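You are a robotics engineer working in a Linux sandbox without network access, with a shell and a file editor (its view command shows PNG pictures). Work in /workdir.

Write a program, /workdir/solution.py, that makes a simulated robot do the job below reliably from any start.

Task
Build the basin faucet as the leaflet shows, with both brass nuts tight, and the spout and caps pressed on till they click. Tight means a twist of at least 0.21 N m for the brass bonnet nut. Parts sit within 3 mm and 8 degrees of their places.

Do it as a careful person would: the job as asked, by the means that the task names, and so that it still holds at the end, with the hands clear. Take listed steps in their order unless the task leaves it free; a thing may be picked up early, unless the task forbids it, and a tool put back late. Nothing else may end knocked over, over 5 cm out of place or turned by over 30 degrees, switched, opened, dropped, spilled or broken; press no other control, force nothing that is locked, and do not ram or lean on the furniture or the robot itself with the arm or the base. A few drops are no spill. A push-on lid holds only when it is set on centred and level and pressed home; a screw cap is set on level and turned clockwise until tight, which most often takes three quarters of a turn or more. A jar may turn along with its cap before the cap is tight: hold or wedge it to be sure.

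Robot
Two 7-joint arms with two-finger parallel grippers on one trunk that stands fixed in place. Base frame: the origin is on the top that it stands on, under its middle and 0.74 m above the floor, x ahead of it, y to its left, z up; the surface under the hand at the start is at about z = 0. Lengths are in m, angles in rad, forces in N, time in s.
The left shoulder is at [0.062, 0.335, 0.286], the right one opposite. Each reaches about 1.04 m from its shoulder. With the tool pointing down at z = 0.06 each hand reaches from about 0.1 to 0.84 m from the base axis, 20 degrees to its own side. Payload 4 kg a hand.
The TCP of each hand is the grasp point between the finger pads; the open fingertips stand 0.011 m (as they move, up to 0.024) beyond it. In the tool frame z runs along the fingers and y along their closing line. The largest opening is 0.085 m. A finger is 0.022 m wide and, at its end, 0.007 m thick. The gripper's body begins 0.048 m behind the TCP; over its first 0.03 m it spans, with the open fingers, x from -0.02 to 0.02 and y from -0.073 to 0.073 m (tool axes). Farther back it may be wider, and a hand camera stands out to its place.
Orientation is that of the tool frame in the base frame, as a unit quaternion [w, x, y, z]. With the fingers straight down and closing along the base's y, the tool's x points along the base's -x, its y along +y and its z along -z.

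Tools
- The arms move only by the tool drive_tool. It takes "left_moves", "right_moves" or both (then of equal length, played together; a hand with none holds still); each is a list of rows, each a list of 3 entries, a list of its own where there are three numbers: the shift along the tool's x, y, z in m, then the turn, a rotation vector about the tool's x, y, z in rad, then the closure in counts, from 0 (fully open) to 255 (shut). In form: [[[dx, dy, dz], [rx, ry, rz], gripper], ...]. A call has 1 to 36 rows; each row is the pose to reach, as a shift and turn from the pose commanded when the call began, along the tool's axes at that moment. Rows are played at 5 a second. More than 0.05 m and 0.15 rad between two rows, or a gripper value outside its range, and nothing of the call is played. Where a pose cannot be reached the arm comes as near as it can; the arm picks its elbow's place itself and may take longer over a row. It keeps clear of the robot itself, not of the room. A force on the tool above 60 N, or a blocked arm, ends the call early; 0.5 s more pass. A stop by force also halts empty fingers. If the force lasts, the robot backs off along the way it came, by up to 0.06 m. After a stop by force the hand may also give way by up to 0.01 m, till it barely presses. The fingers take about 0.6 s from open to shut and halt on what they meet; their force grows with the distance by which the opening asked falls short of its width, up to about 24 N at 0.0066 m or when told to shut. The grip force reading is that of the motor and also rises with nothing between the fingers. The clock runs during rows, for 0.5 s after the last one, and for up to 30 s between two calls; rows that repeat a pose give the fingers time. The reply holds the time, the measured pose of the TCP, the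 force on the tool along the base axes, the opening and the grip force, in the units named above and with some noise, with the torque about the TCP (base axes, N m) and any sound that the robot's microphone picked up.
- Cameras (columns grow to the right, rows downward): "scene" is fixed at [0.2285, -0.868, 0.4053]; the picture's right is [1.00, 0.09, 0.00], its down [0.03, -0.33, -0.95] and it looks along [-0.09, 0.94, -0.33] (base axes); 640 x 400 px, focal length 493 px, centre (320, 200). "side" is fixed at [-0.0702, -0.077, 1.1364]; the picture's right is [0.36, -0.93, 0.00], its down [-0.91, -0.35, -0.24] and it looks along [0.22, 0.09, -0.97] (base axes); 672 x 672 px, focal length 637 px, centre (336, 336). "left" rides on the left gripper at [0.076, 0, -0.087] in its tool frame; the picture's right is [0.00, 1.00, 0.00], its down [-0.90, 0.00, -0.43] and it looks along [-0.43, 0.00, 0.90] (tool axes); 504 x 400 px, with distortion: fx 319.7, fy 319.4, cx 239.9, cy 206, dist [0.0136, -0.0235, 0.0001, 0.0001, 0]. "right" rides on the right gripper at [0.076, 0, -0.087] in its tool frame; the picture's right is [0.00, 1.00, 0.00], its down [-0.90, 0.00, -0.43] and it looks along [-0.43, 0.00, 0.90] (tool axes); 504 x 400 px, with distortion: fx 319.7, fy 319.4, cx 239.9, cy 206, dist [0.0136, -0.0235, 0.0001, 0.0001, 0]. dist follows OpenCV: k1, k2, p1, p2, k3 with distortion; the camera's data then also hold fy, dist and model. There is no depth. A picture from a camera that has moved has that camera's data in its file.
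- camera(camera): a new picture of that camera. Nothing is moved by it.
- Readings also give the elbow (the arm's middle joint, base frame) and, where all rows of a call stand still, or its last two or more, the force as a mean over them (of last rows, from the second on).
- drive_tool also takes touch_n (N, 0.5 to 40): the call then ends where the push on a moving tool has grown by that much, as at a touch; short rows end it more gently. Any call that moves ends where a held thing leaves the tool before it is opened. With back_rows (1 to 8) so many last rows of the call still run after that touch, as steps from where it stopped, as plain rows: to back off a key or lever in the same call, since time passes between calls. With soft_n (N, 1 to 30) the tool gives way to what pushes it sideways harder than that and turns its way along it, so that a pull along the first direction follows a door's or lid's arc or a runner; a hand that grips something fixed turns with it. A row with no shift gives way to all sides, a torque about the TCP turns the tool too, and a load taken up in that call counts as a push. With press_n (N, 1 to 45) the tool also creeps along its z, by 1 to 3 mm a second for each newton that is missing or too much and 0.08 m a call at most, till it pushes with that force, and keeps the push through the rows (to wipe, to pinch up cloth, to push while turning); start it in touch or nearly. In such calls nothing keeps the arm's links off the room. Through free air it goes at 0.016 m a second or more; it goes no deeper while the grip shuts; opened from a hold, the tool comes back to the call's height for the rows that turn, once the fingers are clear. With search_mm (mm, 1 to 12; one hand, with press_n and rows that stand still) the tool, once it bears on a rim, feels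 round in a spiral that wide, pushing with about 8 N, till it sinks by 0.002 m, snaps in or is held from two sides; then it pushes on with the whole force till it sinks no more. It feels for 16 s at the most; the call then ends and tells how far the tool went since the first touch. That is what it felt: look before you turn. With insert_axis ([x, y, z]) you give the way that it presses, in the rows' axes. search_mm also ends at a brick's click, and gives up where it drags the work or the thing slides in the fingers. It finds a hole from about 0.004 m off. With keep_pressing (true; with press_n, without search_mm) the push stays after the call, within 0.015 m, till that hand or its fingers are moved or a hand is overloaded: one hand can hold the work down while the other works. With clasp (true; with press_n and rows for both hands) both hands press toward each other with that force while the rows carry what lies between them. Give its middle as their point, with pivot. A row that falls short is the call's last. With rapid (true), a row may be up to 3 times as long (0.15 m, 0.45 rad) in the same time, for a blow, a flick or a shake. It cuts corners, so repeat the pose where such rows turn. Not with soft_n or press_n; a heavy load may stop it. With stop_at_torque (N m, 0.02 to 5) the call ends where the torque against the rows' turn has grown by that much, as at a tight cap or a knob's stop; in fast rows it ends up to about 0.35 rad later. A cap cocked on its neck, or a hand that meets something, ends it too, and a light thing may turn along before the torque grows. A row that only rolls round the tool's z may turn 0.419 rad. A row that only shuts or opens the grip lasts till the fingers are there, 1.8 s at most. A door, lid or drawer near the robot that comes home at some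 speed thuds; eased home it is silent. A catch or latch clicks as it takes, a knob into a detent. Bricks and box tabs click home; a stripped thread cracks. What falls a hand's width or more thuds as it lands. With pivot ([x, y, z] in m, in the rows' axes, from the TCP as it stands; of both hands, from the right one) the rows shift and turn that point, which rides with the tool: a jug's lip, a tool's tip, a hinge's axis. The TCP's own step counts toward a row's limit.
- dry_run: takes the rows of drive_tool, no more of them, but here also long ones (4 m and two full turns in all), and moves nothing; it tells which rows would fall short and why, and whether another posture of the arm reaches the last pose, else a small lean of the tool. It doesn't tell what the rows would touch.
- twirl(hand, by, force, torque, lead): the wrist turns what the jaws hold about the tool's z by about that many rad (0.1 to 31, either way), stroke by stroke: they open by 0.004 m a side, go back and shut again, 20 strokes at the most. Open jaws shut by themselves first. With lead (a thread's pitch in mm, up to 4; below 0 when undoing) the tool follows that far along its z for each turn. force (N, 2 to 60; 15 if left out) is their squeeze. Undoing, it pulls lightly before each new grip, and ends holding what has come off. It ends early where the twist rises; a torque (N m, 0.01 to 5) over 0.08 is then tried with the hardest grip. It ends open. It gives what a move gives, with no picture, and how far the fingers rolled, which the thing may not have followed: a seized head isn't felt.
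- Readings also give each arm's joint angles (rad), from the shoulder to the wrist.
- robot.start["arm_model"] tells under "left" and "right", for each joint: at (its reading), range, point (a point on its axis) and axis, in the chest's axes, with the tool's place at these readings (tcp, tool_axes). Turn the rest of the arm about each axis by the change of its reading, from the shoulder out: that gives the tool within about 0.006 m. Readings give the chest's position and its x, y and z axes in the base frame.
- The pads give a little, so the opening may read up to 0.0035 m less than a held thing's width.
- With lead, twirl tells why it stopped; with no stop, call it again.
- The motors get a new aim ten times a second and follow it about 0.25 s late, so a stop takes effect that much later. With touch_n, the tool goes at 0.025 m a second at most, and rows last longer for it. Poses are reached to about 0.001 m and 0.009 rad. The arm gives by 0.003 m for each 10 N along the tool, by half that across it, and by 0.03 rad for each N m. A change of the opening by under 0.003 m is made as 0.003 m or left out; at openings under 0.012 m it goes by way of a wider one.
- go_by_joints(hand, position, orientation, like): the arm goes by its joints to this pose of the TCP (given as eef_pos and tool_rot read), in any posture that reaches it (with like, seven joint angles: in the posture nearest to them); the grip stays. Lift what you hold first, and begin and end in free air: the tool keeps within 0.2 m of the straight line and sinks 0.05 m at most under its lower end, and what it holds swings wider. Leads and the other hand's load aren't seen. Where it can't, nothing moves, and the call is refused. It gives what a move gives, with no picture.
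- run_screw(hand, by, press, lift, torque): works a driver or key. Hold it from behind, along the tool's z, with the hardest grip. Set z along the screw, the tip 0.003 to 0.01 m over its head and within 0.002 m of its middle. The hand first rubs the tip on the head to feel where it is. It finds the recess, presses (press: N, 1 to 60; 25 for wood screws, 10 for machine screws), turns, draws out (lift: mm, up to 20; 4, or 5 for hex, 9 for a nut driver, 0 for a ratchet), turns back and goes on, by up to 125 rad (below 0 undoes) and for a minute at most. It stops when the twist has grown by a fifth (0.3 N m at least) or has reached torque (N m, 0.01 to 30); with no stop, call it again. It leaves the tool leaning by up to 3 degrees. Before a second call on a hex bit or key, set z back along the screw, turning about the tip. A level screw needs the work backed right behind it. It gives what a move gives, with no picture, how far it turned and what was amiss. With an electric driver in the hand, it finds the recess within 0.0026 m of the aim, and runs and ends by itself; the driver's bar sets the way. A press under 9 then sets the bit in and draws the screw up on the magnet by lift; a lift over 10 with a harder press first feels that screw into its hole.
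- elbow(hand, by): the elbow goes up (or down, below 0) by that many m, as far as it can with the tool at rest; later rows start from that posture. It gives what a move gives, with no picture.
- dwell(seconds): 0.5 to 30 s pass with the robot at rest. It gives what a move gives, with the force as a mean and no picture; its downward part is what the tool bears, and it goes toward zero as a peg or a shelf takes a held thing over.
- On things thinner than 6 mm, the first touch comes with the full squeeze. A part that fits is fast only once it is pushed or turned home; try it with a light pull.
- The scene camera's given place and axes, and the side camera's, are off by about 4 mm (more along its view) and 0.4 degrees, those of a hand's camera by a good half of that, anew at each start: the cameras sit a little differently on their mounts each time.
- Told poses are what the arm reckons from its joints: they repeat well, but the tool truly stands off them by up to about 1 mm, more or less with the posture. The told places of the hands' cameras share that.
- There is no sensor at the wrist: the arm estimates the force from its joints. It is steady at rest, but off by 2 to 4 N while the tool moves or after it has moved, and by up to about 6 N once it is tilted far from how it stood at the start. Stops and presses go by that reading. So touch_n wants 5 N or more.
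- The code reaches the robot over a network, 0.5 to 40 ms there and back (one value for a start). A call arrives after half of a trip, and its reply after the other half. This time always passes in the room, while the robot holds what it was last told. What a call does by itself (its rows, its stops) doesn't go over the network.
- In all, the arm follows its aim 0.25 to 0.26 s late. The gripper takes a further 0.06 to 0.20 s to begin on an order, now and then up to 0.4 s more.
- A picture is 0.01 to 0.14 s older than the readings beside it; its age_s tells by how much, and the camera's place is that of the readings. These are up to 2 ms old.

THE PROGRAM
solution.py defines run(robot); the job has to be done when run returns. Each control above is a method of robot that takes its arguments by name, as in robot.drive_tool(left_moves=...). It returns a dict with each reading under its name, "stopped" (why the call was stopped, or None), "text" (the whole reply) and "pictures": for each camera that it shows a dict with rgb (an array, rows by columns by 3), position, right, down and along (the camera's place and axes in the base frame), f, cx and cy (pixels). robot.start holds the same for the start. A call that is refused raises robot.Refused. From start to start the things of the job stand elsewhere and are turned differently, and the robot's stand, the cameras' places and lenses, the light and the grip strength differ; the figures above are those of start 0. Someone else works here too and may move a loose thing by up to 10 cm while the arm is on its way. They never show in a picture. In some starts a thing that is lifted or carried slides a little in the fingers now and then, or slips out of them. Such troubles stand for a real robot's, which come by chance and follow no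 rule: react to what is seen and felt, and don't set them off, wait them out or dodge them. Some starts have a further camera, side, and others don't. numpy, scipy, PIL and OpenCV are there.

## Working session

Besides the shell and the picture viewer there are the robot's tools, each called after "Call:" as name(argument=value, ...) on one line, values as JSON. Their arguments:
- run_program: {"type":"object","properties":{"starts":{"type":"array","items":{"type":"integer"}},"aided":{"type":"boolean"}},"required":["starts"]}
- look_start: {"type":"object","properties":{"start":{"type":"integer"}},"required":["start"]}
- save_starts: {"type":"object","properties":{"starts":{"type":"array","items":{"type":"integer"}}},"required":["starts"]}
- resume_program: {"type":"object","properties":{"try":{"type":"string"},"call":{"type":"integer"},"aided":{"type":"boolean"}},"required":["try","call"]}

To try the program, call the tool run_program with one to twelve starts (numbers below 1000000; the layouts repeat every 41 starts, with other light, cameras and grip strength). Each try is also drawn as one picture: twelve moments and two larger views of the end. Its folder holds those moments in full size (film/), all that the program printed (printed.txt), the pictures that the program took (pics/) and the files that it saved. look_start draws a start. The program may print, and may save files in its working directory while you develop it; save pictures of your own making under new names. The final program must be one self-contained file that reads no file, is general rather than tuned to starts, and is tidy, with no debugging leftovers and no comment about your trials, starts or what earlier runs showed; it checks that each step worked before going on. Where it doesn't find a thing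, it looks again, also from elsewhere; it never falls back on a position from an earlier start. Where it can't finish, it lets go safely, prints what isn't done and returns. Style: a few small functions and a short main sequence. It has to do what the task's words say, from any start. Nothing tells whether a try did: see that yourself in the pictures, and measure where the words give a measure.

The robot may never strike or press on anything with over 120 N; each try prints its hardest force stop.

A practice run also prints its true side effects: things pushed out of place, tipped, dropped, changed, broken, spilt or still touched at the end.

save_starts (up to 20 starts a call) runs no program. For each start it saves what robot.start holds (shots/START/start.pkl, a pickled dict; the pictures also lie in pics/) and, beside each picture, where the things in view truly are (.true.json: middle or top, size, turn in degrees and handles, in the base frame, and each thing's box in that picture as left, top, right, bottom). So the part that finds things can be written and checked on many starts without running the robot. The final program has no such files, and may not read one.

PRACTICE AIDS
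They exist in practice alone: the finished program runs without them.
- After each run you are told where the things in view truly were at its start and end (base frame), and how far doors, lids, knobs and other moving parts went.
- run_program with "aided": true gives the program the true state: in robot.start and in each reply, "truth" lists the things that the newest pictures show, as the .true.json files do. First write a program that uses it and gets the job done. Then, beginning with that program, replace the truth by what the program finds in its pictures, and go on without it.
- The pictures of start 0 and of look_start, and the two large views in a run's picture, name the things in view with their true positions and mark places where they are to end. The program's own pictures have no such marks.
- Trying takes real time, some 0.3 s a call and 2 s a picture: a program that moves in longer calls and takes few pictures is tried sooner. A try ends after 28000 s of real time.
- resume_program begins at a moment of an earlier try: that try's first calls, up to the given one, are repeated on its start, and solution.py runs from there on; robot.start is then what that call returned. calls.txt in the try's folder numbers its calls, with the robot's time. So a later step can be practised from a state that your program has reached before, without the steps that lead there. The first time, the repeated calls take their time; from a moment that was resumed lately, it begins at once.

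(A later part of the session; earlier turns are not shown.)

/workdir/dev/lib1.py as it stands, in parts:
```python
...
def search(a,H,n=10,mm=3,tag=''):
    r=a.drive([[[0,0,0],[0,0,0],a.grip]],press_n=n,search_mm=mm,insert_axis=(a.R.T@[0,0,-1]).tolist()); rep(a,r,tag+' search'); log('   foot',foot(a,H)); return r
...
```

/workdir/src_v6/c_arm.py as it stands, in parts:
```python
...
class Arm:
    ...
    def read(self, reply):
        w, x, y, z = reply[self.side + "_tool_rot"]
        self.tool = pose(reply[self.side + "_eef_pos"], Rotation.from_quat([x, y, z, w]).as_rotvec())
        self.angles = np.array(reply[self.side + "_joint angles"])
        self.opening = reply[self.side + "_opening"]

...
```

Call:
run_program(starts=[136,137,138,139,140,141,142,143,144,145,146,147], aided=true)

```text
start 136: the program ran to its end; ended at 770 s after 451 calls; force stops 0; side effects: none; picture: runs/026_start136/film.png
truly, at the start (base frame, m): rubber seat middle [0.671, -0.034, 0.004], turned -6.0 degrees; red valve cartridge middle [0.623, -0.071, 0.031], turned -94.0 degrees; chrome valve cover middle [0.559, -0.071, 0.021], turned 158.0 degrees; cross handle middle [0.129, 0.236, 0.01], turned -40.0 degrees; rubber seat middle [0.646, 0.137, 0.004], turned -174.0 degrees; blue valve cartridge middle [0.604, 0.193, 0.031], turned -144.0 degrees; chrome valve cover middle [0.805, 0.103, 0.021], turned -1.0 degrees; cross handle middle [0.424, 0.255, 0.01], turned 72.0 degrees; nylon bushing middle [0.431, 0.167, 0.005], turned 176.0 degrees; chrome spout collar middle [0.472, -0.109, 0.007], turned 165.0 degrees; drain lift rod middle [0.752, -0.063, 0.062], turned -172.0 degrees; brass bonnet nut middle [0.793, 0.289, 0.009], turned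 -137.0 degrees; red index cap middle [0.131, 0.114, 0.007], turned -120.0 degrees; brass bonnet nut middle [0.92, 0.25, 0.009], turned 78.0 degrees; blue index cap middle [0.234, 0.096, 0.007], turned 79.0 degrees; chrome spout middle [0.337, 0.279, 0.013], turned -79.0 degrees
truly, at the end (base frame, m): rubber seat middle [0.635, -0.172, 0.009], turned -132.0 degrees; red valve cartridge middle [0.623, -0.071, 0.031], turned -94.0 degrees; chrome valve cover middle [0.559, -0.071, 0.021], turned 158.0 degrees; cross handle middle [0.129, 0.236, 0.01], turned -40.0 degrees; rubber seat middle [0.59, 0.045, 0.034], turned 174.0 degrees; blue valve cartridge middle [0.604, 0.193, 0.031], turned -144.0 degrees; chrome valve cover middle [0.805, 0.103, 0.021], turned -1.0 degrees; cross handle middle [0.424, 0.255, 0.01], turned 72.0 degrees; nylon bushing middle [0.431, 0.167, 0.005], turned 176.0 degrees; chrome spout collar middle [0.472, -0.109, 0.007], turned 165.0 degrees; drain lift rod middle [0.752, -0.063, 0.062], turned -172.0 degrees; brass bonnet nut middle [0.793, 0.289, 0.009], turned -137.0 degrees; red index cap middle [0.131, 0.114, 0.007], turned -120.0 degrees; brass bonnet nut middle [0.92, 0.25, 0.009], turned 78.0 degrees; blue index cap middle [0.234, 0.096, 0.007], turned 79.0 degrees; chrome spout middle [0.337, 0.279, 0.013], turned -79.0 degrees
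trouble: the fingers don't hold the seat
trouble: the seat can't be reached
trouble: the seat can't be reached
trouble: the seat can't be reached
trouble: the seat can't be reached
trouble: the seat can't be reached
not done: seat, red cartridge, blue cartridge, nut, nut, cover, cover, bushing, collar, spout, handle, handle, red cap, blue cap, rod

start 137: the program ran to its end; ended at 1636 s after 944 calls; force stops 0; side effects: none; picture: runs/026_start137/film.png
truly, at the start (base frame, m): rubber seat middle [0.606, -0.075, 0.004], turned -130.0 degrees; red valve cartridge middle [0.544, 0.273, 0.031], turned 23.0 degrees; chrome valve cover middle [0.759, 0.021, 0.021], turned -180.0 degrees; cross handle middle [0.137, 0.18, 0.01], turned -139.0 degrees; rubber seat middle [0.74, 0.151, 0.004], turned 62.0 degrees; blue valve cartridge middle [0.663, 0.105, 0.01], turned -39.0 degrees; chrome valve cover middle [0.995, 0.166, 0.021], turned 95.0 degrees; cross handle middle [0.03, -0.148, 0.01], turned 71.0 degrees; nylon bushing middle [0.399, -0.103, 0.005], turned 123.0 degrees; chrome spout collar middle [0.342, -0.055, 0.007], turned 86.0 degrees; drain lift rod middle [0.776, -0.122, 0.062], turned -161.0 degrees; brass bonnet nut middle [0.628, 0.282, 0.009], turned -161.0 degrees; red index cap middle [0.347, 0.247, 0.007], turned 21.0 degrees; brass bonnet nut middle [0.911, 0.127, 0.009], turned -56.0 degrees; blue index cap middle [0.463, -0.127, 0.007], turned -99.0 degrees; chrome spout middle [0.383, 0.27, 0.013], turned 155.0 degrees
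truly, at the end (base frame, m): rubber seat middle [0.59, 0.044, 0.034], turned -127.0 degrees; red valve cartridge middle [0.59, 0.045, 0.069], turned -1.0 degrees; chrome valve cover middle [0.59, 0.045, 0.051], turned -120.0 degrees; cross handle middle [0.59, 0.045, 0.082], turned -90.0 degrees; rubber seat middle [0.43, 0.045, 0.034], turned 35.0 degrees; blue valve cartridge middle [0.43, 0.045, 0.069], turned -1.0 degrees; chrome valve cover middle [0.43, 0.046, 0.051], turned 35.0 degrees; cross handle middle [0.43, 0.045, 0.082], turned 1.0 degrees; nylon bushing middle [0.51, 0.045, 0.035], turned -178.0 degrees; chrome spout collar middle [0.51, 0.045, 0.037], turned 132.0 degrees; drain lift rod middle [0.507, 0.005, 0.086], turned -135.0 degrees; brass bonnet nut middle [0.59, 0.045, 0.055], turned 103.0 degrees; red index cap middle [0.59, 0.045, 0.099], turned 23.0 degrees; brass bonnet nut middle [0.43, 0.045, 0.055], turned -121.0 degrees; blue index cap middle [0.43, 0.045, 0.099], turned -55.0 degrees; chrome spout middle [0.511, 0.096, 0.089], turned 179.0 degrees
trouble: the left hand stopped short

start 138: the program ran to its end; ended at 2078 s after 1113 calls; force stops 0; side effects: none; picture: runs/026_start138/film.png
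truly, at the start (base frame, m): rubber seat middle [0.409, 0.093, 0.004], turned 52.0 degrees; red valve cartridge middle [0.49, -0.051, 0.031], turned -14.0 degrees; chrome valve cover middle [0.223, -0.051, 0.021], turned 119.0 degrees; cross handle middle [0.236, -0.596, 0.01], turned 109.0 degrees; rubber seat middle [0.337, -0.026, 0.004], turned 108.0 degrees; blue valve cartridge middle [0.49, -0.128, 0.031], turned 51.0 degrees; chrome valve cover middle [0.116, 0.223, 0.021], turned -19.0 degrees; cross handle middle [0.524, -0.707, 0.01], turned -16.0 degrees; nylon bushing middle [0.202, -0.114, 0.005], turned -83.0 degrees; chrome spout collar middle [0.397, -0.236, 0.007], turned -149.0 degrees; drain lift rod middle [0.415, -0.09, 0.062], turned -80.0 degrees; brass bonnet nut middle [0.315, 0.158, 0.009], turned 81.0 degrees; red index cap middle [0.172, -0.305, 0.007], turned 96.0 degrees; brass bonnet nut middle [0.474, -0.337, 0.009], turned -71.0 degrees; blue index cap middle [0.464, -0.256, 0.007], turned 128.0 degrees; chrome spout middle [0.447, -0.524, 0.013], turned 175.0 degrees
truly, at the end (base frame, m): rubber seat middle [0.305, -0.32, 0.034], turned -20.0 degrees; red valve cartridge middle [0.305, -0.16, 0.069], turned -93.0 degrees; chrome valve cover middle [0.305, -0.16, 0.051], turned 163.0 degrees; cross handle middle [0.236, -0.596, 0.01], turned 109.0 degrees; rubber seat middle [0.305, -0.161, 0.034], turned 75.0 degrees; blue valve cartridge middle [0.305, -0.32, 0.069], turned 89.0 degrees; chrome valve cover middle [0.305, -0.32, 0.051], turned 57.0 degrees; cross handle middle [0.524, -0.707, 0.01], turned -16.0 degrees; nylon bushing middle [0.305, -0.24, 0.035], turned -169.0 degrees; chrome spout collar middle [0.305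, -0.24, 0.037], turned -119.0 degrees; drain lift rod middle [0.415, -0.09, 0.062], turned -80.0 degrees; brass bonnet nut middle [0.305, -0.16, 0.055], turned 34.0 degrees; red index cap middle [0.172, -0.305, 0.007], turned 96.0 degrees; brass bonnet nut middle [0.305, -0.32, 0.055], turned -19.0 degrees; blue index cap middle [0.464, -0.256, 0.007], turned 128.0 degrees; chrome spout middle [0.288, -0.239, 0.048], turned -90.0 degrees
trouble: the fingers don't hold the bushing
trouble: the spout isn't in its place
trouble: the spout doesn't stay put
trouble: the spout can't be reached
trouble: the fingers don't hold the spout
trouble: the spout can't be reached
trouble: the spout can't be reached
not done: spout, handle, handle, red cap, blue cap, rod

start 139: the program ran to its end; ended at 1336 s after 810 calls; force stops 0; side effects: none; picture: runs/026_start139/film.png
truly, at the start (base frame, m): rubber seat middle [0.403, -0.129, 0.004], turned 13.0 degrees; red valve cartridge middle [0.364, 0.24, 0.031], turned 103.0 degrees; chrome valve cover middle [0.311, 0.097, 0.021], turned 95.0 degrees; cross handle middle [0.53, -0.449, 0.01], turned -35.0 degrees; rubber seat middle [0.215, -0.152, 0.004], turned -150.0 degrees; blue valve cartridge middle [0.385, 0.062, 0.031], turned 39.0 degrees; chrome valve cover middle [0.099, 0.158, 0.021], turned -121.0 degrees; cross handle middle [0.224, -0.64, 0.01], turned 163.0 degrees; nylon bushing middle [0.422, -0.054, 0.005], turned -1.0 degrees; chrome spout collar middle [0.306, -0.335, 0.007], turned -67.0 degrees; drain lift rod middle [0.493, 0.123, 0.062], turned -90.0 degrees; brass bonnet nut middle [0.226, 0.308, 0.009], turned -86.0 degrees; red index cap middle [0.154, -0.555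, 0.007], turned 123.0 degrees; brass bonnet nut middle [0.213, -0.058, 0.009], turned -1.0 degrees; blue index cap middle [0.47, -0.3, 0.007], turned 96.0 degrees; chrome spout middle [0.381, -0.29, 0.016], turned 13.0 degrees
truly, at the end (base frame, m): rubber seat middle [0.305, -0.06, 0.034], turned 2.0 degrees; red valve cartridge middle [0.305, -0.06, 0.069], turned 89.0 degrees; chrome valve cover middle [0.305, -0.06, 0.051], turned 95.0 degrees; cross handle middle [0.305, -0.22, 0.085], turned 0.0 degrees; rubber seat middle [0.305, -0.22, 0.034], turned -150.0 degrees; blue valve cartridge middle [0.305, -0.22, 0.073], turned 1.0 degrees; chrome valve cover middle [0.306, -0.22, 0.054], turned -166.0 degrees; cross handle middle [0.305, -0.06, 0.082], turned -90.0 degrees; nylon bushing middle [0.305, -0.14, 0.035], turned 28.0 degrees; chrome spout collar middle [0.304, -0.14, 0.037], turned -97.0 degrees; drain lift rod middle [0.345, -0.143, 0.087], turned -150.0 degrees; brass bonnet nut middle [0.305, -0.06, 0.055], turned -163.0 degrees; red index cap middle [0.305, -0.06, 0.099], turned -102.0 degrees; brass bonnet nut middle [0.305, -0.22, 0.059], turned -80.0 degrees; blue index cap middle [0.305, -0.22, 0.103], turned 111.0 degrees; chrome spout middle [0.254, -0.14, 0.089], turned -90.0 degrees

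start 140: the program ran to its end; ended at 2019 s after 1126 calls; force stops 0; side effects: none; picture: runs/026_start140/film.png
truly, at the start (base frame, m): rubber seat middle [0.491, 0.517, 0.004], turned 61.0 degrees; red valve cartridge middle [0.078, 0.509, 0.031], turned -75.0 degrees; chrome valve cover middle [0.287, 0.691, 0.021], turned 11.0 degrees; cross handle middle [0.079, -0.212, 0.01], turned -141.0 degrees; rubber seat middle [0.256, 0.39, 0.004], turned 8.0 degrees; blue valve cartridge middle [0.339, 0.38, 0.031], turned 82.0 degrees; chrome valve cover middle [0.236, 0.467, 0.021], turned 93.0 degrees; cross handle middle [0.234, -0.222, 0.01], turned 55.0 degrees; nylon bushing middle [0.118, 0.129, 0.005], turned -85.0 degrees; chrome spout collar middle [0.376, 0.29, 0.007], turned -148.0 degrees; drain lift rod middle [0.321, 0.455, 0.062], turned -109.0 degrees; brass bonnet nut middle [0.091, 0.19, 0.009], turned -40.0 degrees; red index cap middle [0.215, -0.119, 0.007], turned -107.0 degrees; brass bonnet nut middle [0.231, 0.537, 0.009], turned -157.0 degrees; blue index cap middle [0.161, 0.197, 0.007], turned -70.0 degrees; chrome spout middle [0.353, 0.024, 0.013], turned 84.0 degrees
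truly, at the end (base frame, m): rubber seat middle [0.255, 0.131, 0.034], turned -12.0 degrees; red valve cartridge middle [0.255, 0.29, 0.069], turned 89.0 degrees; chrome valve cover middle [0.255, 0.131, 0.051], turned -50.0 degrees; cross handle middle [0.255, 0.13, 0.082], turned 90.0 degrees; rubber seat middle [0.255, 0.29, 0.034], turned -3.0 degrees; blue valve cartridge middle [0.255, 0.13, 0.069], turned -91.0 degrees; chrome valve cover middle [0.255, 0.29, 0.051], turned 34.0 degrees; cross handle middle [0.255, 0.29, 0.082], turned 90.0 degrees; nylon bushing middle [0.255, 0.21, 0.035], turned -11.0 degrees; chrome spout collar middle [0.255, 0.21, 0.037], turned -148.0 degrees; drain lift rod middle [0.295, 0.208, 0.087], turned -150.0 degrees; brass bonnet nut middle [0.255, 0.29, 0.055], turned -138.0 degrees; red index cap middle [0.255, 0.29, 0.099], turned -62.0 degrees; blue index cap middle [0.255, 0.13, 0.099], turned -128.0 degrees; chrome spout middle [0.204, 0.211, 0.089], turned -91.0 degrees
trouble: EXP tipped

start 141: the program ran to its end; ended at 1722 s after 974 calls; force stops 0; side effects: none; picture: runs/026_start141/film.png
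truly, at the start (base frame, m): rubber seat middle [0.199, 0.339, 0.004], turned 52.0 degrees; red valve cartridge middle [0.36, 0.578, 0.031], turned 71.0 degrees; chrome valve cover middle [0.324, 0.448, 0.021], turned 19.0 degrees; cross handle middle [0.368, -0.318, 0.01], turned -87.0 degrees; rubber seat middle [0.192, 0.184, 0.004], turned 138.0 degrees; blue valve cartridge middle [0.528, 0.501, 0.031], turned -101.0 degrees; chrome valve cover middle [0.269, 0.329, 0.021], turned -112.0 degrees; cross handle middle [0.233, -0.045, 0.01], turned 1.0 degrees; nylon bushing middle [0.138, -0.006, 0.005], turned 66.0 degrees; chrome spout collar middle [0.368, -0.223, 0.007], turned -79.0 degrees; drain lift rod middle [0.438, 0.365, 0.062], turned -95.0 degrees; brass bonnet nut middle [0.303, 0.548, 0.009], turned 20.0 degrees; red index cap middle [0.153, -0.224, 0.007], turned -78.0 degrees; brass bonnet nut middle [0.404, 0.26, 0.009], turned -66.0 degrees; blue index cap middle [0.493, 0.062, 0.007], turned -23.0 degrees; chrome spout middle [0.47, -0.105, 0.013], turned 147.0 degrees
truly, at the end (base frame, m): rubber seat middle [0.305, 0.24, 0.034], turned 108.0 degrees; red valve cartridge middle [0.305, 0.24, 0.069], turned -91.0 degrees; chrome valve cover middle [0.305, 0.24, 0.051], turned -26.0 degrees; cross handle middle [0.305, 0.24, 0.082], turned 0.0 degrees; rubber seat middle [0.305, 0.08, 0.034], turned 113.0 degrees; blue valve cartridge middle [0.305, 0.08, 0.069], turned -91.0 degrees; chrome valve cover middle [0.305, 0.08, 0.051], turned -128.0 degrees; cross handle middle [0.305, 0.08, 0.082], turned 0.0 degrees; nylon bushing middle [0.305, 0.16, 0.035], turned 141.0 degrees; chrome spout collar middle [0.305, 0.161, 0.037],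 turned -59.0 degrees; drain lift rod middle [0.342, 0.161, 0.087], turned -105.0 degrees; brass bonnet nut middle [0.305, 0.08, 0.055], turned -122.0 degrees; red index cap middle [0.305, 0.24, 0.099], turned -78.0 degrees; brass bonnet nut middle [0.305, 0.24, 0.055], turned -75.0 degrees; blue index cap middle [0.305, 0.08, 0.099], turned -38.0 degrees; chrome spout middle [0.254, 0.161, 0.089], turned -91.0 degrees
trouble: EXP tipped

start 142: the program ran to its end; ended at 2265 s after 1305 calls; force stops 0; side effects: none; picture: runs/026_start142/film.png
truly, at the start (base frame, m): rubber seat middle [0.216, -0.044, 0.004], turned -134.0 degrees; red valve cartridge middle [0.353, 0.038, 0.031], turned -149.0 degrees; chrome valve cover middle [0.29, 0.118, 0.021], turned -73.0 degrees; cross handle middle [0.277, -0.459, 0.01], turned -87.0 degrees; rubber seat middle [0.414, -0.107, 0.004], turned -35.0 degrees; blue valve cartridge middle [0.11, 0.006, 0.031], turned -156.0 degrees; chrome valve cover middle [0.11, 0.221, 0.021], turned -150.0 degrees; cross handle middle [0.275, -0.654, 0.01], turned 88.0 degrees; nylon bushing middle [0.149, -0.539, 0.005], turned 140.0 degrees; chrome spout collar middle [0.222, -0.384, 0.007], turned -163.0 degrees; drain lift rod middle [0.464, 0.13, 0.062], turned -82.0 degrees; brass bonnet nut middle [0.237, 0.316, 0.009], turned -101.0 degrees; red index cap middle [0.196, -0.277, 0.007], turned -87.0 degrees; brass bonnet nut middle [0.373, 0.19, 0.009], turned 132.0 degrees; blue index cap middle [0.411, -0.195, 0.007], turned -178.0 degrees; chrome spout middle [0.466, -0.445, 0.019], turned -12.0 degrees
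truly, at the end (base frame, m): rubber seat middle [0.306, -0.06, 0.034], turned -112.0 degrees; red valve cartridge middle [0.305, -0.06, 0.069], turned -91.0 degrees; chrome valve cover middle [0.305, -0.059, 0.051], turned -116.0 degrees; cross handle middle [0.305, -0.06, 0.082], turned 0.0 degrees; rubber seat middle [0.305, -0.22, 0.034], turned -44.0 degrees; chrome valve cover middle [0.305, -0.22, 0.051], turned 175.0 degrees; cross handle middle [0.305, -0.22, 0.082], turned -180.0 degrees; nylon bushing middle [0.305, -0.14, 0.035], turned -134.0 degrees; chrome spout collar middle [0.306, -0.14, 0.037], turned -118.0 degrees; drain lift rod middle [0.344, -0.143, 0.086], turned -89.0 degrees; brass bonnet nut middle [0.305, -0.22, 0.055], turned 155.0 degrees; brass bonnet nut middle [0.305, -0.06, 0.055], turned 69.0 degrees; blue index cap middle [0.305, -0.22, 0.099], turned -177.0 degrees; chrome spout middle [0.254, -0.139, 0.089], turned -91.0 degrees
trouble: the fingers don't hold the nut
trouble: the fingers don't hold the cover
trouble: the left hand stopped short
trouble: the fingers don't hold the handle

start 143: the program ran to its end; ended at 1754 s after 970 calls; force stops 0; side effects: none; picture: runs/026_start143/film.png
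truly, at the start (base frame, m): red valve cartridge middle [0.295, 0.459, 0.031], turned -18.0 degrees; chrome valve cover middle [0.166, 0.439, 0.021], turned -179.0 degrees; cross handle middle [0.232, -0.235, 0.01], turned 49.0 degrees; blue valve cartridge middle [0.44, 0.381, 0.031], turned 105.0 degrees; chrome valve cover middle [0.143, 0.624, 0.021], turned -155.0 degrees; cross handle middle [0.538, -0.083, 0.01], turned 106.0 degrees; nylon bushing middle [0.323, -0.008, 0.005], turned -6.0 degrees; chrome spout collar middle [0.383, -0.208, 0.007], turned 112.0 degrees; drain lift rod middle [0.448, 0.54, 0.062], turned -73.0 degrees; brass bonnet nut middle [0.202, 0.323, 0.009], turned -106.0 degrees; red index cap middle [0.375, 0.064, 0.007], turned 4.0 degrees; brass bonnet nut middle [0.456, 0.328, 0.009], turned 151.0 degrees; blue index cap middle [0.541, 0.074, 0.007], turned 64.0 degrees; chrome spout middle [0.166, 0.009, 0.013], turned -135.0 degrees; spout rest middle [0.425, -0.069, 0.036], turned 180.0 degrees; drilled block middle [0.432, 0.598, 0.017], turned -73.0 degrees
truly, at the end (base frame, m): red valve cartridge middle [0.305, 0.34, 0.069], turned -91.0 degrees; chrome valve cover middle [0.306, 0.339, 0.051], turned -179.0 degrees; cross handle middle [0.305, 0.179, 0.082], turned 89.0 degrees; blue valve cartridge middle [0.305, 0.18, 0.069], turned 88.0 degrees; chrome valve cover middle [0.305, 0.18, 0.051], turned 70.0 degrees; cross handle middle [0.305, 0.34, 0.082], turned -180.0 degrees; nylon bushing middle [0.305, 0.26, 0.035], turned 99.0 degrees; chrome spout collar middle [0.304, 0.26, 0.037], turned 157.0 degrees; drain lift rod middle [0.341, 0.259, 0.086], turned -120.0 degrees; brass bonnet nut middle [0.305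, 0.18, 0.055], turned -108.0 degrees; red index cap middle [0.305, 0.34, 0.099], turned 80.0 degrees; brass bonnet nut middle [0.305, 0.34, 0.055], turned 163.0 degrees; blue index cap middle [0.305, 0.18, 0.099], turned 22.0 degrees; chrome spout middle [0.254, 0.261, 0.089], turned -91.0 degrees
trouble: EXP tipped

start 144: the program ran to its end; ended at 2185 s after 1309 calls; force stops 0; side effects: none; picture: runs/026_start144/film.png
truly, at the start (base frame, m): rubber seat middle [0.312, 0.355, 0.004], turned 100.0 degrees; red valve cartridge middle [0.438, 0.169, 0.031], turned 130.0 degrees; chrome valve cover middle [0.555, 0.494, 0.021], turned 84.0 degrees; cross handle middle [0.539, -0.275, 0.01], turned -8.0 degrees; rubber seat middle [0.167, 0.454, 0.004], turned 161.0 degrees; blue valve cartridge middle [0.476, 0.102, 0.031], turned 119.0 degrees; chrome valve cover middle [0.377, 0.467, 0.021], turned 49.0 degrees; cross handle middle [0.261, -0.338, 0.01], turned -179.0 degrees; nylon bushing middle [0.411, -0.045, 0.005], turned 82.0 degrees; chrome spout collar middle [0.304, -0.43, 0.007], turned 37.0 degrees; drain lift rod middle [0.371, 0.242, 0.062], turned -98.0 degrees; brass bonnet nut middle [0.598, 0.287, 0.009], turned 136.0 degrees; red index cap middle [0.274, -0.127, 0.007], turned 28.0 degrees; brass bonnet nut middle [0.23, 0.352, 0.009], turned 83.0 degrees; blue index cap middle [0.225, -0.111, 0.007], turned 24.0 degrees; chrome spout middle [0.234, -0.45, 0.013], turned -93.0 degrees
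truly, at the end (base frame, m): rubber seat middle [0.306, 0.14, 0.034], turned 36.0 degrees; red valve cartridge middle [0.305, 0.14, 0.069], turned 89.0 degrees; chrome valve cover middle [0.305, -0.02, 0.051], turned 25.0 degrees; cross handle middle [0.305, 0.14, 0.082], turned 90.0 degrees; rubber seat middle [0.305, -0.02, 0.034], turned -178.0 degrees; blue valve cartridge middle [0.305, -0.02, 0.069], turned 88.0 degrees; chrome valve cover middle [0.305, 0.141, 0.051], turned -28.0 degrees; cross handle middle [0.305, -0.02, 0.082], turned 177.0 degrees; nylon bushing middle [0.305, 0.06, 0.035], turned 97.0 degrees; chrome spout collar middle [0.305, 0.06, 0.037], turned 98.0 degrees; drain lift rod middle [0.341, 0.06, 0.086], turned -75.0 degrees; brass bonnet nut middle [0.305, 0.14, 0.055], turned 56.0 degrees; red index cap middle [0.305, 0.14, 0.099], turned 71.0 degrees; brass bonnet nut middle [0.305, -0.02, 0.055], turned 4.0 degrees; blue index cap middle [0.305, -0.02, 0.099], turned -171.0 degrees; chrome spout middle [0.254, 0.061, 0.089], turned -91.0 degrees
trouble: the fingers don't hold the cover
trouble: the fingers don't hold the cover
trouble: the fingers don't hold the cover
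trouble: the fingers don't hold the blue cap
trouble: the blue cap didn't click

start 145: the program ran to its end; ended at 1397 s after 808 calls; force stops 0; side effects: none; picture: runs/026_start145/film.png
truly, at the start (base frame, m): rubber seat middle [0.428, 0.233, 0.004], turned 75.0 degrees; red valve cartridge middle [0.248, 0.535, 0.031], turned -90.0 degrees; chrome valve cover middle [0.308, 0.568, 0.021], turned 37.0 degrees; cross handle middle [0.261, -0.317, 0.01], turned -104.0 degrees; rubber seat middle [0.367, 0.36, 0.004], turned -67.0 degrees; blue valve cartridge middle [0.471, 0.174, 0.031], turned 77.0 degrees; chrome valve cover middle [0.461, 0.307, 0.021], turned -29.0 degrees; cross handle middle [0.33, -0.048, 0.01], turned -81.0 degrees; nylon bushing middle [0.452, 0.095, 0.005], turned 105.0 degrees; chrome spout collar middle [0.193, 0.032, 0.007], turned -50.0 degrees; drain lift rod middle [0.472, 0.435, 0.062], turned -77.0 degrees; brass bonnet nut middle [0.132, 0.184, 0.009], turned -2.0 degrees; red index cap middle [0.578, -0.041, 0.007], turned 146.0 degrees; brass bonnet nut middle [0.258, 0.433, 0.009], turned -139.0 degrees; blue index cap middle [0.316, -0.161, 0.007], turned -117.0 degrees; chrome spout middle [0.184, -0.15, 0.013], turned -46.0 degrees
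truly, at the end (base frame, m): rubber seat middle [0.305, 0.08, 0.034], turned 44.0 degrees; red valve cartridge middle [0.305, 0.24, 0.069], turned -91.0 degrees; chrome valve cover middle [0.305, 0.08, 0.051], turned -129.0 degrees; cross handle middle [0.305, 0.08, 0.082], turned 0.0 degrees; rubber seat middle [0.305, 0.24, 0.034], turned -113.0 degrees; blue valve cartridge middle [0.305, 0.08, 0.069], turned 89.0 degrees; chrome valve cover middle [0.305, 0.24, 0.051], turned -44.0 degrees; cross handle middle [0.305, 0.24, 0.082], turned -1.0 degrees; nylon bushing middle [0.305, 0.16, 0.035], turned 80.0 degrees; chrome spout collar middle [0.305, 0.16, 0.037], turned -49.0 degrees; drain lift rod middle [0.345, 0.159, 0.087], turned -105.0 degrees; brass bonnet nut middle [0.305, 0.08, 0.055], turned -52.0 degrees; red index cap middle [0.305, 0.24, 0.099], turned 101.0 degrees; brass bonnet nut middle [0.305, 0.24, 0.055], turned 126.0 degrees; blue index cap middle [0.305, 0.08, 0.099], turned -102.0 degrees; chrome spout middle [0.254, 0.161, 0.089], turned -91.0 degrees

start 146: the program ran to its end; ended at 1883 s after 1095 calls; force stops 0; side effects: none; picture: runs/026_start146/film.png
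truly, at the start (base frame, m): rubber seat middle [0.192, 0.301, 0.004], turned 178.0 degrees; red valve cartridge middle [0.041, 0.212, 0.031], turned 156.0 degrees; chrome valve cover middle [0.434, 0.324, 0.021], turned 106.0 degrees; cross handle middle [0.198, 0.016, 0.01], turned 55.0 degrees; rubber seat middle [0.199, 0.408, 0.004], turned -96.0 degrees; blue valve cartridge middle [0.438, 0.117, 0.031], turned 109.0 degrees; chrome valve cover middle [0.576, 0.32, 0.021], turned -78.0 degrees; cross handle middle [0.272, -0.333, 0.01], turned 74.0 degrees; nylon bushing middle [0.423, -0.161, 0.005], turned -159.0 degrees; chrome spout collar middle [0.505, -0.334, 0.007], turned 39.0 degrees; drain lift rod middle [0.346, 0.225, 0.062], turned -91.0 degrees; brass bonnet nut middle [0.209, 0.106, 0.009], turned -151.0 degrees; red index cap middle [0.323, -0.237, 0.007], turned 172.0 degrees; brass bonnet nut middle [0.12, 0.138, 0.009], turned 176.0 degrees; blue index cap middle [0.348, -0.354, 0.007], turned -168.0 degrees; chrome spout middle [0.191, -0.21, 0.013], turned -97.0 degrees
truly, at the end (base frame, m): rubber seat middle [0.306, 0.09, 0.034], turned -165.0 degrees; red valve cartridge middle [0.305, 0.09, 0.069], turned 90.0 degrees; chrome valve cover middle [0.305, 0.091, 0.051], turned 15.0 degrees; cross handle middle [0.305, -0.07, 0.082], turned 90.0 degrees; rubber seat middle [0.305, -0.07, 0.034], turned -114.0 degrees; blue valve cartridge middle [0.305, -0.07, 0.069], turned 88.0 degrees; chrome valve cover middle [0.305, -0.07, 0.051], turned -46.0 degrees; cross handle middle [0.305, 0.09, 0.082], turned 90.0 degrees; nylon bushing middle [0.305, 0.01, 0.035], turned -100.0 degrees; chrome spout collar middle [0.306, 0.01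, 0.037], turned 18.0 degrees; drain lift rod middle [0.343, 0.012, 0.087], turned -135.0 degrees; brass bonnet nut middle [0.305, -0.07, 0.055], turned 129.0 degrees; red index cap middle [0.305, 0.09, 0.099], turned -175.0 degrees; brass bonnet nut middle [0.305, 0.09, 0.055], turned 165.0 degrees; blue index cap middle [0.305, -0.07, 0.099], turned -122.0 degrees; chrome spout middle [0.254, 0.011, 0.089], turned -92.0 degrees
trouble: EXP tipped
trouble: the fingers don't hold the red cartridge

start 147: the program ran to its end; ended at 1606 s after 915 calls; force stops 0; side effects: none; picture: runs/026_start147/film.png
truly, at the start (base frame, m): rubber seat middle [0.423, 0.081, 0.004], turned 100.0 degrees; red valve cartridge middle [0.492, -0.03, 0.031], turned 155.0 degrees; chrome valve cover middle [0.409, 0.208, 0.021], turned 93.0 degrees; cross handle middle [0.216, -0.294, 0.01], turned -71.0 degrees; rubber seat middle [0.166, 0.075, 0.004], turned -66.0 degrees; blue valve cartridge middle [0.359, 0.528, 0.031], turned -172.0 degrees; chrome valve cover middle [0.253, 0.446, 0.021], turned -108.0 degrees; cross handle middle [0.143, -0.163, 0.01], turned -4.0 degrees; nylon bushing middle [0.47, 0.082, 0.005], turned 58.0 degrees; chrome spout collar middle [0.365, -0.374, 0.007], turned -96.0 degrees; drain lift rod middle [0.414, 0.284, 0.062], turned -100.0 degrees; brass bonnet nut middle [0.178, 0.401, 0.009], turned -40.0 degrees; red index cap middle [0.126, -0.085, 0.007], turned 110.0 degrees; brass bonnet nut middle [0.268, 0.272, 0.009], turned 166.0 degrees; blue index cap middle [0.355, -0.297, 0.007], turned 26.0 degrees; chrome spout middle [0.5, -0.227, 0.018], turned 38.0 degrees
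truly, at the end (base frame, m): rubber seat middle [0.305, 0.139, 0.034], turned 98.0 degrees; red valve cartridge middle [0.305, 0.14, 0.069], turned 90.0 degrees; chrome valve cover middle [0.305, 0.14, 0.051], turned 63.0 degrees; cross handle middle [0.305, 0.14, 0.082], turned 0.0 degrees; rubber seat middle [0.305, -0.021, 0.034], turned -72.0 degrees; blue valve cartridge middle [0.305, -0.02, 0.069], turned 90.0 degrees; chrome valve cover middle [0.305, -0.02, 0.051], turned 164.0 degrees; cross handle middle [0.305, -0.02, 0.082], turned 1.0 degrees; nylon bushing middle [0.305, 0.06, 0.035], turned 73.0 degrees; chrome spout collar middle [0.306, 0.06, 0.037], turned 69.0 degrees; drain lift rod middle [0.341, 0.058, 0.086], turned 150.0 degrees; brass bonnet nut middle [0.305, -0.02, 0.055], turned -57.0 degrees; red index cap middle [0.305, 0.14, 0.099], turned 170.0 degrees; brass bonnet nut middle [0.305, 0.14, 0.055], turned 151.0 degrees; blue index cap middle [0.305, -0.02, 0.099], turned 54.0 degrees; chrome spout middle [0.254, 0.06, 0.089], turned -91.0 degrees
trouble: EXP tipped
```

```bash
cd /workdir; cat tools/tr.sh; for s in 143 144 147; do echo == $s; awk '/=========== 17/{p=1} p' runs/026_start$s/log.txt | awk '/regrip/{p=1} p' | cut -c1-190 | head -34; done
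```

```text
#!/bin/bash
# tr.sh RUN START [before] [after] [nth]: log around nth trouble
f=runs/$1_start$2/log.txt; n=$(grep -n "TROUBLE in fit\|REFUSED" $f | sed -n "${5:-1}p" | cut -d: -f1)
echo "--- $f"; sed -n "$((n-${3:-12})),$((n+${4:-2}))p" $f | sed 's/; the commanded pose.*//; s/  */ /g; s/\[ /[/g' | cut -c1-190
== 143
== 144
== 147
```

```bash
cd /workdir; awk '/=========== 3 /{p=1} /=========== 4 /{p=0} p' runs/026_start139/log.txt | cut -c1-210
```

```text
 211  350.6 fit =========== 3 blue cartridge (0, 80)
 211  350.6  choose_way= blue cartridge [384.71  62.14   0.  ] tilt 0 left slant 0 goal [ 304.9  -219.95   38.33] cpu 0.1
 211  350.6  take 
 211  350.6   choose_way= blue cartridge [384.71  62.14   0.  ] tilt 0 left slant 0 goal [ 304.9  -219.95   38.33] cpu 0.1
 212  353.2   . go_by r    -> [546.6 -68.9 521.9] F [-0.3  0.7 -1.4] o 17.2 miss 0.6 dq 0.07
 213  355.5   . go_by r    -> [ 497.4 -263.3  924.1] F [ 0.8  0.8 -0.4] o 17.2 miss 0.8 dq 0.03
 214  357.9   . go_by l    -> [596.8  88.4 509.8] F [ 2.1 -0.3 -0.5] o 27.6 miss 0.6 dq 0.04
 215  360.2   . go_by l    -> [384.1  62.3 150.6] F [ 1.1  1.1 -1.6] o 27.6 miss 0.6 dq 0.03
 216  361.1   . drive l 1 [-0.  0.  0.]  -> [384.1  62.3 150.5] F [ 1.   1.2 -1.4] o 18.4 
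 217  362.0   . drive l 2 [-0.  0.  0.]  -> [384.1  62.3 150.6] F [ 1.   1.2 -1.4] o 18.4 
 218  365.4   . drive l 14 [-0.  0.  0.]  -> [384.8  62.8 150.6] F [ 0.6  1.  -2.1] o 18.4 
 221  369.8   . drive l 14 [0. 0. 0.]  -> [384.8  62.  150.6] F [ 0.3  1.2 -1.3] o 18.4 
 223  370.8    sighted blue cartridge [384.75  62.23   0.28] tilt 0 mark 0.62
 223  370.8   review= v45 v46 [384.75  62.23   0.28] true-est [ 0.25 -0.23 -0.28] yaw 39.0/36 tilt 0/0 cpu 0.6
 223  370.8   grasp 
 224  372.4    . drive l 2 [-0.04 -0.09 54.72]  -> [384.9  62.4  95.9] F [-0.1  1.3 -2.2] o 18.4 
 225  374.5    . drive l 8 [ 0.  0. 35.] {'touch_n': 8} -> [384.3  62.2  60.9] F [ 1.   1.1 -0.6] o 18.4 
 226  375.4    . drive l 1 [0. 0. 0.]  -> [384.3  62.2  60.8] F [ 0.9  1.2 -0.5] o 8.0 
 227  376.3    . drive l 2 [0. 0. 0.]  -> [384.3  62.2  60.8] F [ 1.   1.2 -0.5] o 8.0 
 229  377.3    feel_load= v47 [-0.13 -0.14 61.81] [0.51 0.21] true-est [ 0.64 -0.12  1.01] yaw 35.0/36 tilt 0/1 cpu 0.3
 230  379.1   . drive l 5 [  0.   0. -40.]  -> [384.6  62.1 101.4] F [ 0.7  1.2 -1.5] o 8.0 
 230  379.1  set_on 
 230  379.1   line_up 
 231  382.0    . go_by l    -> [ 304.8 -219.9  163. ] F [-0.1  1.8 -0.4] o 8.0 miss 0.4 dq 0.04
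 232  385.4    . drive l 14 [ 0. -0.  0.]  -> [ 304.5 -220.   163.1] F [ 0.1  1.1 -1.6] o 8.0 
 235  389.9    . drive l 14 [0. 0. 0.]  -> [ 304.6 -219.3  164. ] F [-0.1  1.4 -1.4] o 8.0 
 237  390.9    as_seen= v48 v49 [ 0.05 -0.3  -0.15] 0.05 cpu 0.1
 238  392.4    . drive l 4 [-0.04 -0.17 38.15]  -> [ 305.  -219.9  124.2] F [ 0.5  0.7 -1.9] o 8.0 
 240  393.4    feel_load= v50 [-0.13 -0.14 61.81] [0.51 0.21] true-est [-0.14 -0.7   0.71] yaw -1.0/-0 tilt 1/0 cpu 0.4
 240  393.4   slip_in 
 241  394.7    . drive l 2 [-0.05 -0.02  5.5 ]  -> [ 304.  -220.   119.6] F [ 0.6  1.2 -1.9] o 8.0 
 242  395.6    . drive l 2 [-0.12 -0.78 -0.  ]  -> [ 305.  -220.   119.4] F [ 0.2  0.9 -1.7] o 8.0 
 243  397.0    . drive l 7 [-0.17 -0.07 19.5 ] {'touch_n': 6} -> [ 305.1 -219.1  114. ] F [ 0.   0.6 -2.2] o 8.0  STOP: stopped in row 4 (left hand): the force on the tool changed by as much as was asked; the c
 244  414.7    . drive l 1 [-0.  0.  0.] {'search_mm': 3, 'press_n': 9} -> [ 305.2 -218.2  101.9] F [0.3 3.3 7.5] o 8.0 
 245  415.4    . drive l 1 [-0.02 -0.    1.91] {'touch_n': 6} -> [ 305.2 -218.2  101.8] F [-0.9  3.5  9. ] o 8.0 
 245  415.4  let_go 
 246  416.8   . drive l 1 [0. 0. 0.]  -> [ 305.2 -218.3  101.8] F [ 0.4  0.5 -1. ] o 17.2 
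 247  417.7   . drive l 2 [0. 0. 0.]  -> [ 305.2 -218.3  101.9] F [ 0.4  0.5 -1. ] o 17.2 
 248  418.8   . drive l 3 [  0.  -0. -30.]  -> [ 303.8 -216.3  124.3] F [ 1.3  0.4 -1. ] o 17.2 
 249  419.9   . drive l 3 [  0.   0. -60.]  -> [ 303.9 -216.3  183.8] F [ 0.6  0.4 -1.4] o 17.2 
 249  419.9  check 
 251  420.9   shows= v51 True true-est [ 0.1  -0.05  4.  ] yaw 1.0/0 tilt 0/0 cpu 0.1
```

```bash
cd /workdir/dev; cat > z3.py <<'E'
import re,glob,numpy as np
rows=[]
for f in sorted(glob.glob('/workdir/runs/02[36]_start*/log.txt')):
    L=open(f).read().split('\n'); cart=False
    for i,l in enumerate(L):
        if '======' in l: cart='cartridge' in l
        if cart and 'slip_in' in l and 'TROUBLE' not in l:
            m=re.search(r'feel_load= v\d+ \[(.*?)\].*true-est \[(.*?)\] yaw (\S+)/(\S+)',L[i-1])
            if not m: continue
            z=float(m[1].split()[2]); ez=float(m[2].split()[2]); across=abs((float(m[3])-float(m[4])+90)%180-90)
            j=i+1; out=[]
            while ' . ' in L[j] and 'go_by' not in L[j]:
                if 'touch_n' in L[j] or 'search' in L[j]:
                    p=re.search(r'-> \[(.*?)\] F \[(.*?)\]',L[j]); out.append('%s%.1f(%s)'%('S' if 'search' in L[j] else 'T' if 'STOP' in L[j] else '',float(p[1].split()[2])-z-38,p[2].split()[2]))
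                j+=1
            rows.append((f[14:26],m[3],'ez %.1f'%ez,' '.join(out)))
for r in rows: print(*r)
E
python z3.py | awk '{printf "%s | ", $0; if (NR%2==0) print ""}' | sed 's/_start/_/g'
```

```text
023_124 180.0 ez -0.6 T4.6(1.6) S4.8(1.3) T4.8(0.6) | 023_124 -90.0 ez -0.2 0.2(1.7) | 
023_124 -91.0 ez 0.0 1.1(2.1) | 023_125 89.0 ez 2.7 -1.2(-0.1) | 
023_125 -179.0 ez 2.2 T2.5(0.2) S2.0(7.7) T2.1(0.9) | 023_125 -90.0 ez 1.1 -0.6(1.2) | 
023_126 0.0 ez 0.1 0.7(0.) | 023_126 0.0 ez -0.3 0.9(2.1) | 
023_127 -89.0 ez 0.1 -0.1(2.8) | 023_127 -90.0 ez -0.5 0.2(0.4) | 
023_128 180.0 ez 0.4 T3.4(3.2) S2.9(9.9) T2.9(3.5) | 023_128 -90.0 ez 1.5 -0.2(1.8) | 
023_128 -1.0 ez -0.6 T4.6(0.) S4.2(4.4) T4.2(-1.4) | 023_128 90.0 ez -0.1 0.6(-1.7) | 
023_129 179.0 ez -0.2 T4.5(0.3) S4.6(1.1) T4.5(1.2) | 023_129 -90.0 ez -0.2 0.3(0.3) | 
023_129 -90.0 ez -0.5 0.4(-0.3) | 023_130 -90.0 ez -0.8 0.6(0.7) | 
023_130 -180.0 ez 0.4 T3.7(3.) S3.5(0.1) T3.3(0.8) | 023_130 90.0 ez 0.7 0.2(1.4) | 
023_131 0.0 ez -1.3 T5.8(1.7) S4.4(7.) T4.4(2.4) | 023_131 -90.0 ez 0.0 0.4(-0.6) | 
023_131 180.0 ez -0.3 T4.1(2.4) S2.8(8.) 2.8(13.) | 023_131 90.0 ez 0.9 0.3(1.) | 
023_133 90.0 ez 0.9 0.3(1.5) | 023_133 -90.0 ez 1.1 0.6(3.) | 
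023_134 180.0 ez -0.9 T4.6(2.3) S5.2(-0.4) T5.0(-0.4) | 023_134 90.0 ez 0.9 0.4(0.3) | 
023_134 -1.0 ez -0.2 T5.1(2.1) S5.2(-0.8) T5.2(-0.6) | 023_134 -89.0 ez -1.0 0.7(0.6) | 
023_135 0.0 ez -1.4 T5.2(-1.9) S3.2(6.9) T3.2(-0.7) | 023_135 90.0 ez -0.2 0.9(-0.3) | 
023_135 90.0 ez 0.6 0.1(-0.6) | 026_137 0.0 ez 0.3 0.0(-0.6) | 
026_137 0.0 ez -0.6 T0.3(1.8) | 026_138 -91.0 ez -0.4 0.4(2.1) | 
026_138 -1.0 ez -0.7 T4.8(1.4) S4.9(-0.3) T4.5(-0.7) | 026_138 90.0 ez 2.1 -0.9(0.) | 
026_139 91.0 ez -0.8 0.6(-0.1) | 026_139 -1.0 ez 0.7 T14.2(-2.2) S2.1(7.5) 2.0(9.) | 
026_140 90.0 ez 0.1 0.0(-1.1) | 026_140 0.0 ez 1.2 T3.6(2.8) S2.2(6.9) T2.2(1.1) | 
026_140 -90.0 ez 2.4 -0.2(1.2) | 026_141 0.0 ez -1.0 T5.0(2.4) S4.7(-0.2) T4.7(-0.5) | 
026_141 -90.0 ez -0.2 T0.4(2.9) | 026_141 180.0 ez 0.5 T3.5(0.8) S2.7(4.6) T2.7(-0.6) | 
026_141 -90.0 ez 0.5 T-0.4(0.2) | 026_142 -180.0 ez 0.1 T3.9(-2.4) S2.9(4.3) 2.9(9.7) | 
026_142 -90.0 ez 0.5 -0.4(0.6) | 026_142 -180.0 ez 0.3 T4.5(-1.6) S3.0(3.8) 2.9(8.4) | 
026_142 -90.0 ez 0.9 0.0(-1.4) | 026_143 -90.0 ez 0.3 0.5(1.7) | 
026_143 89.0 ez 0.2 0.7(1.2) | 026_144 180.0 ez 0.8 T3.8(1.9) S3.2(9.6) T3.2(2.7) | 
026_144 90.0 ez 0.7 0.4(1.2) | 026_144 179.0 ez 0.0 T4.0(3.1) S4.1(-1.3) T4.0(-1.) | 
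026_144 90.0 ez 0.8 -0.4(1.7) | 026_145 -90.0 ez 1.4 -0.3(-0.8) | 
026_145 90.0 ez 0.1 0.1(0.2) | 026_146 -180.0 ez 0.5 T10.3(0.5) S4.3(0.6) T4.3(0.7) | 
026_146 90.0 ez 0.0 -0.0(1.) | 026_146 90.0 ez 0.1 0.2(0.8) | 
026_147 179.0 ez 0.3 T4.0(3.1) S3.5(10.) T3.5(-0.2) | 026_147 90.0 ez 1.2 0.3(0.7) | 
026_147 90.0 ez -0.0 0.4(0.3) | 
```

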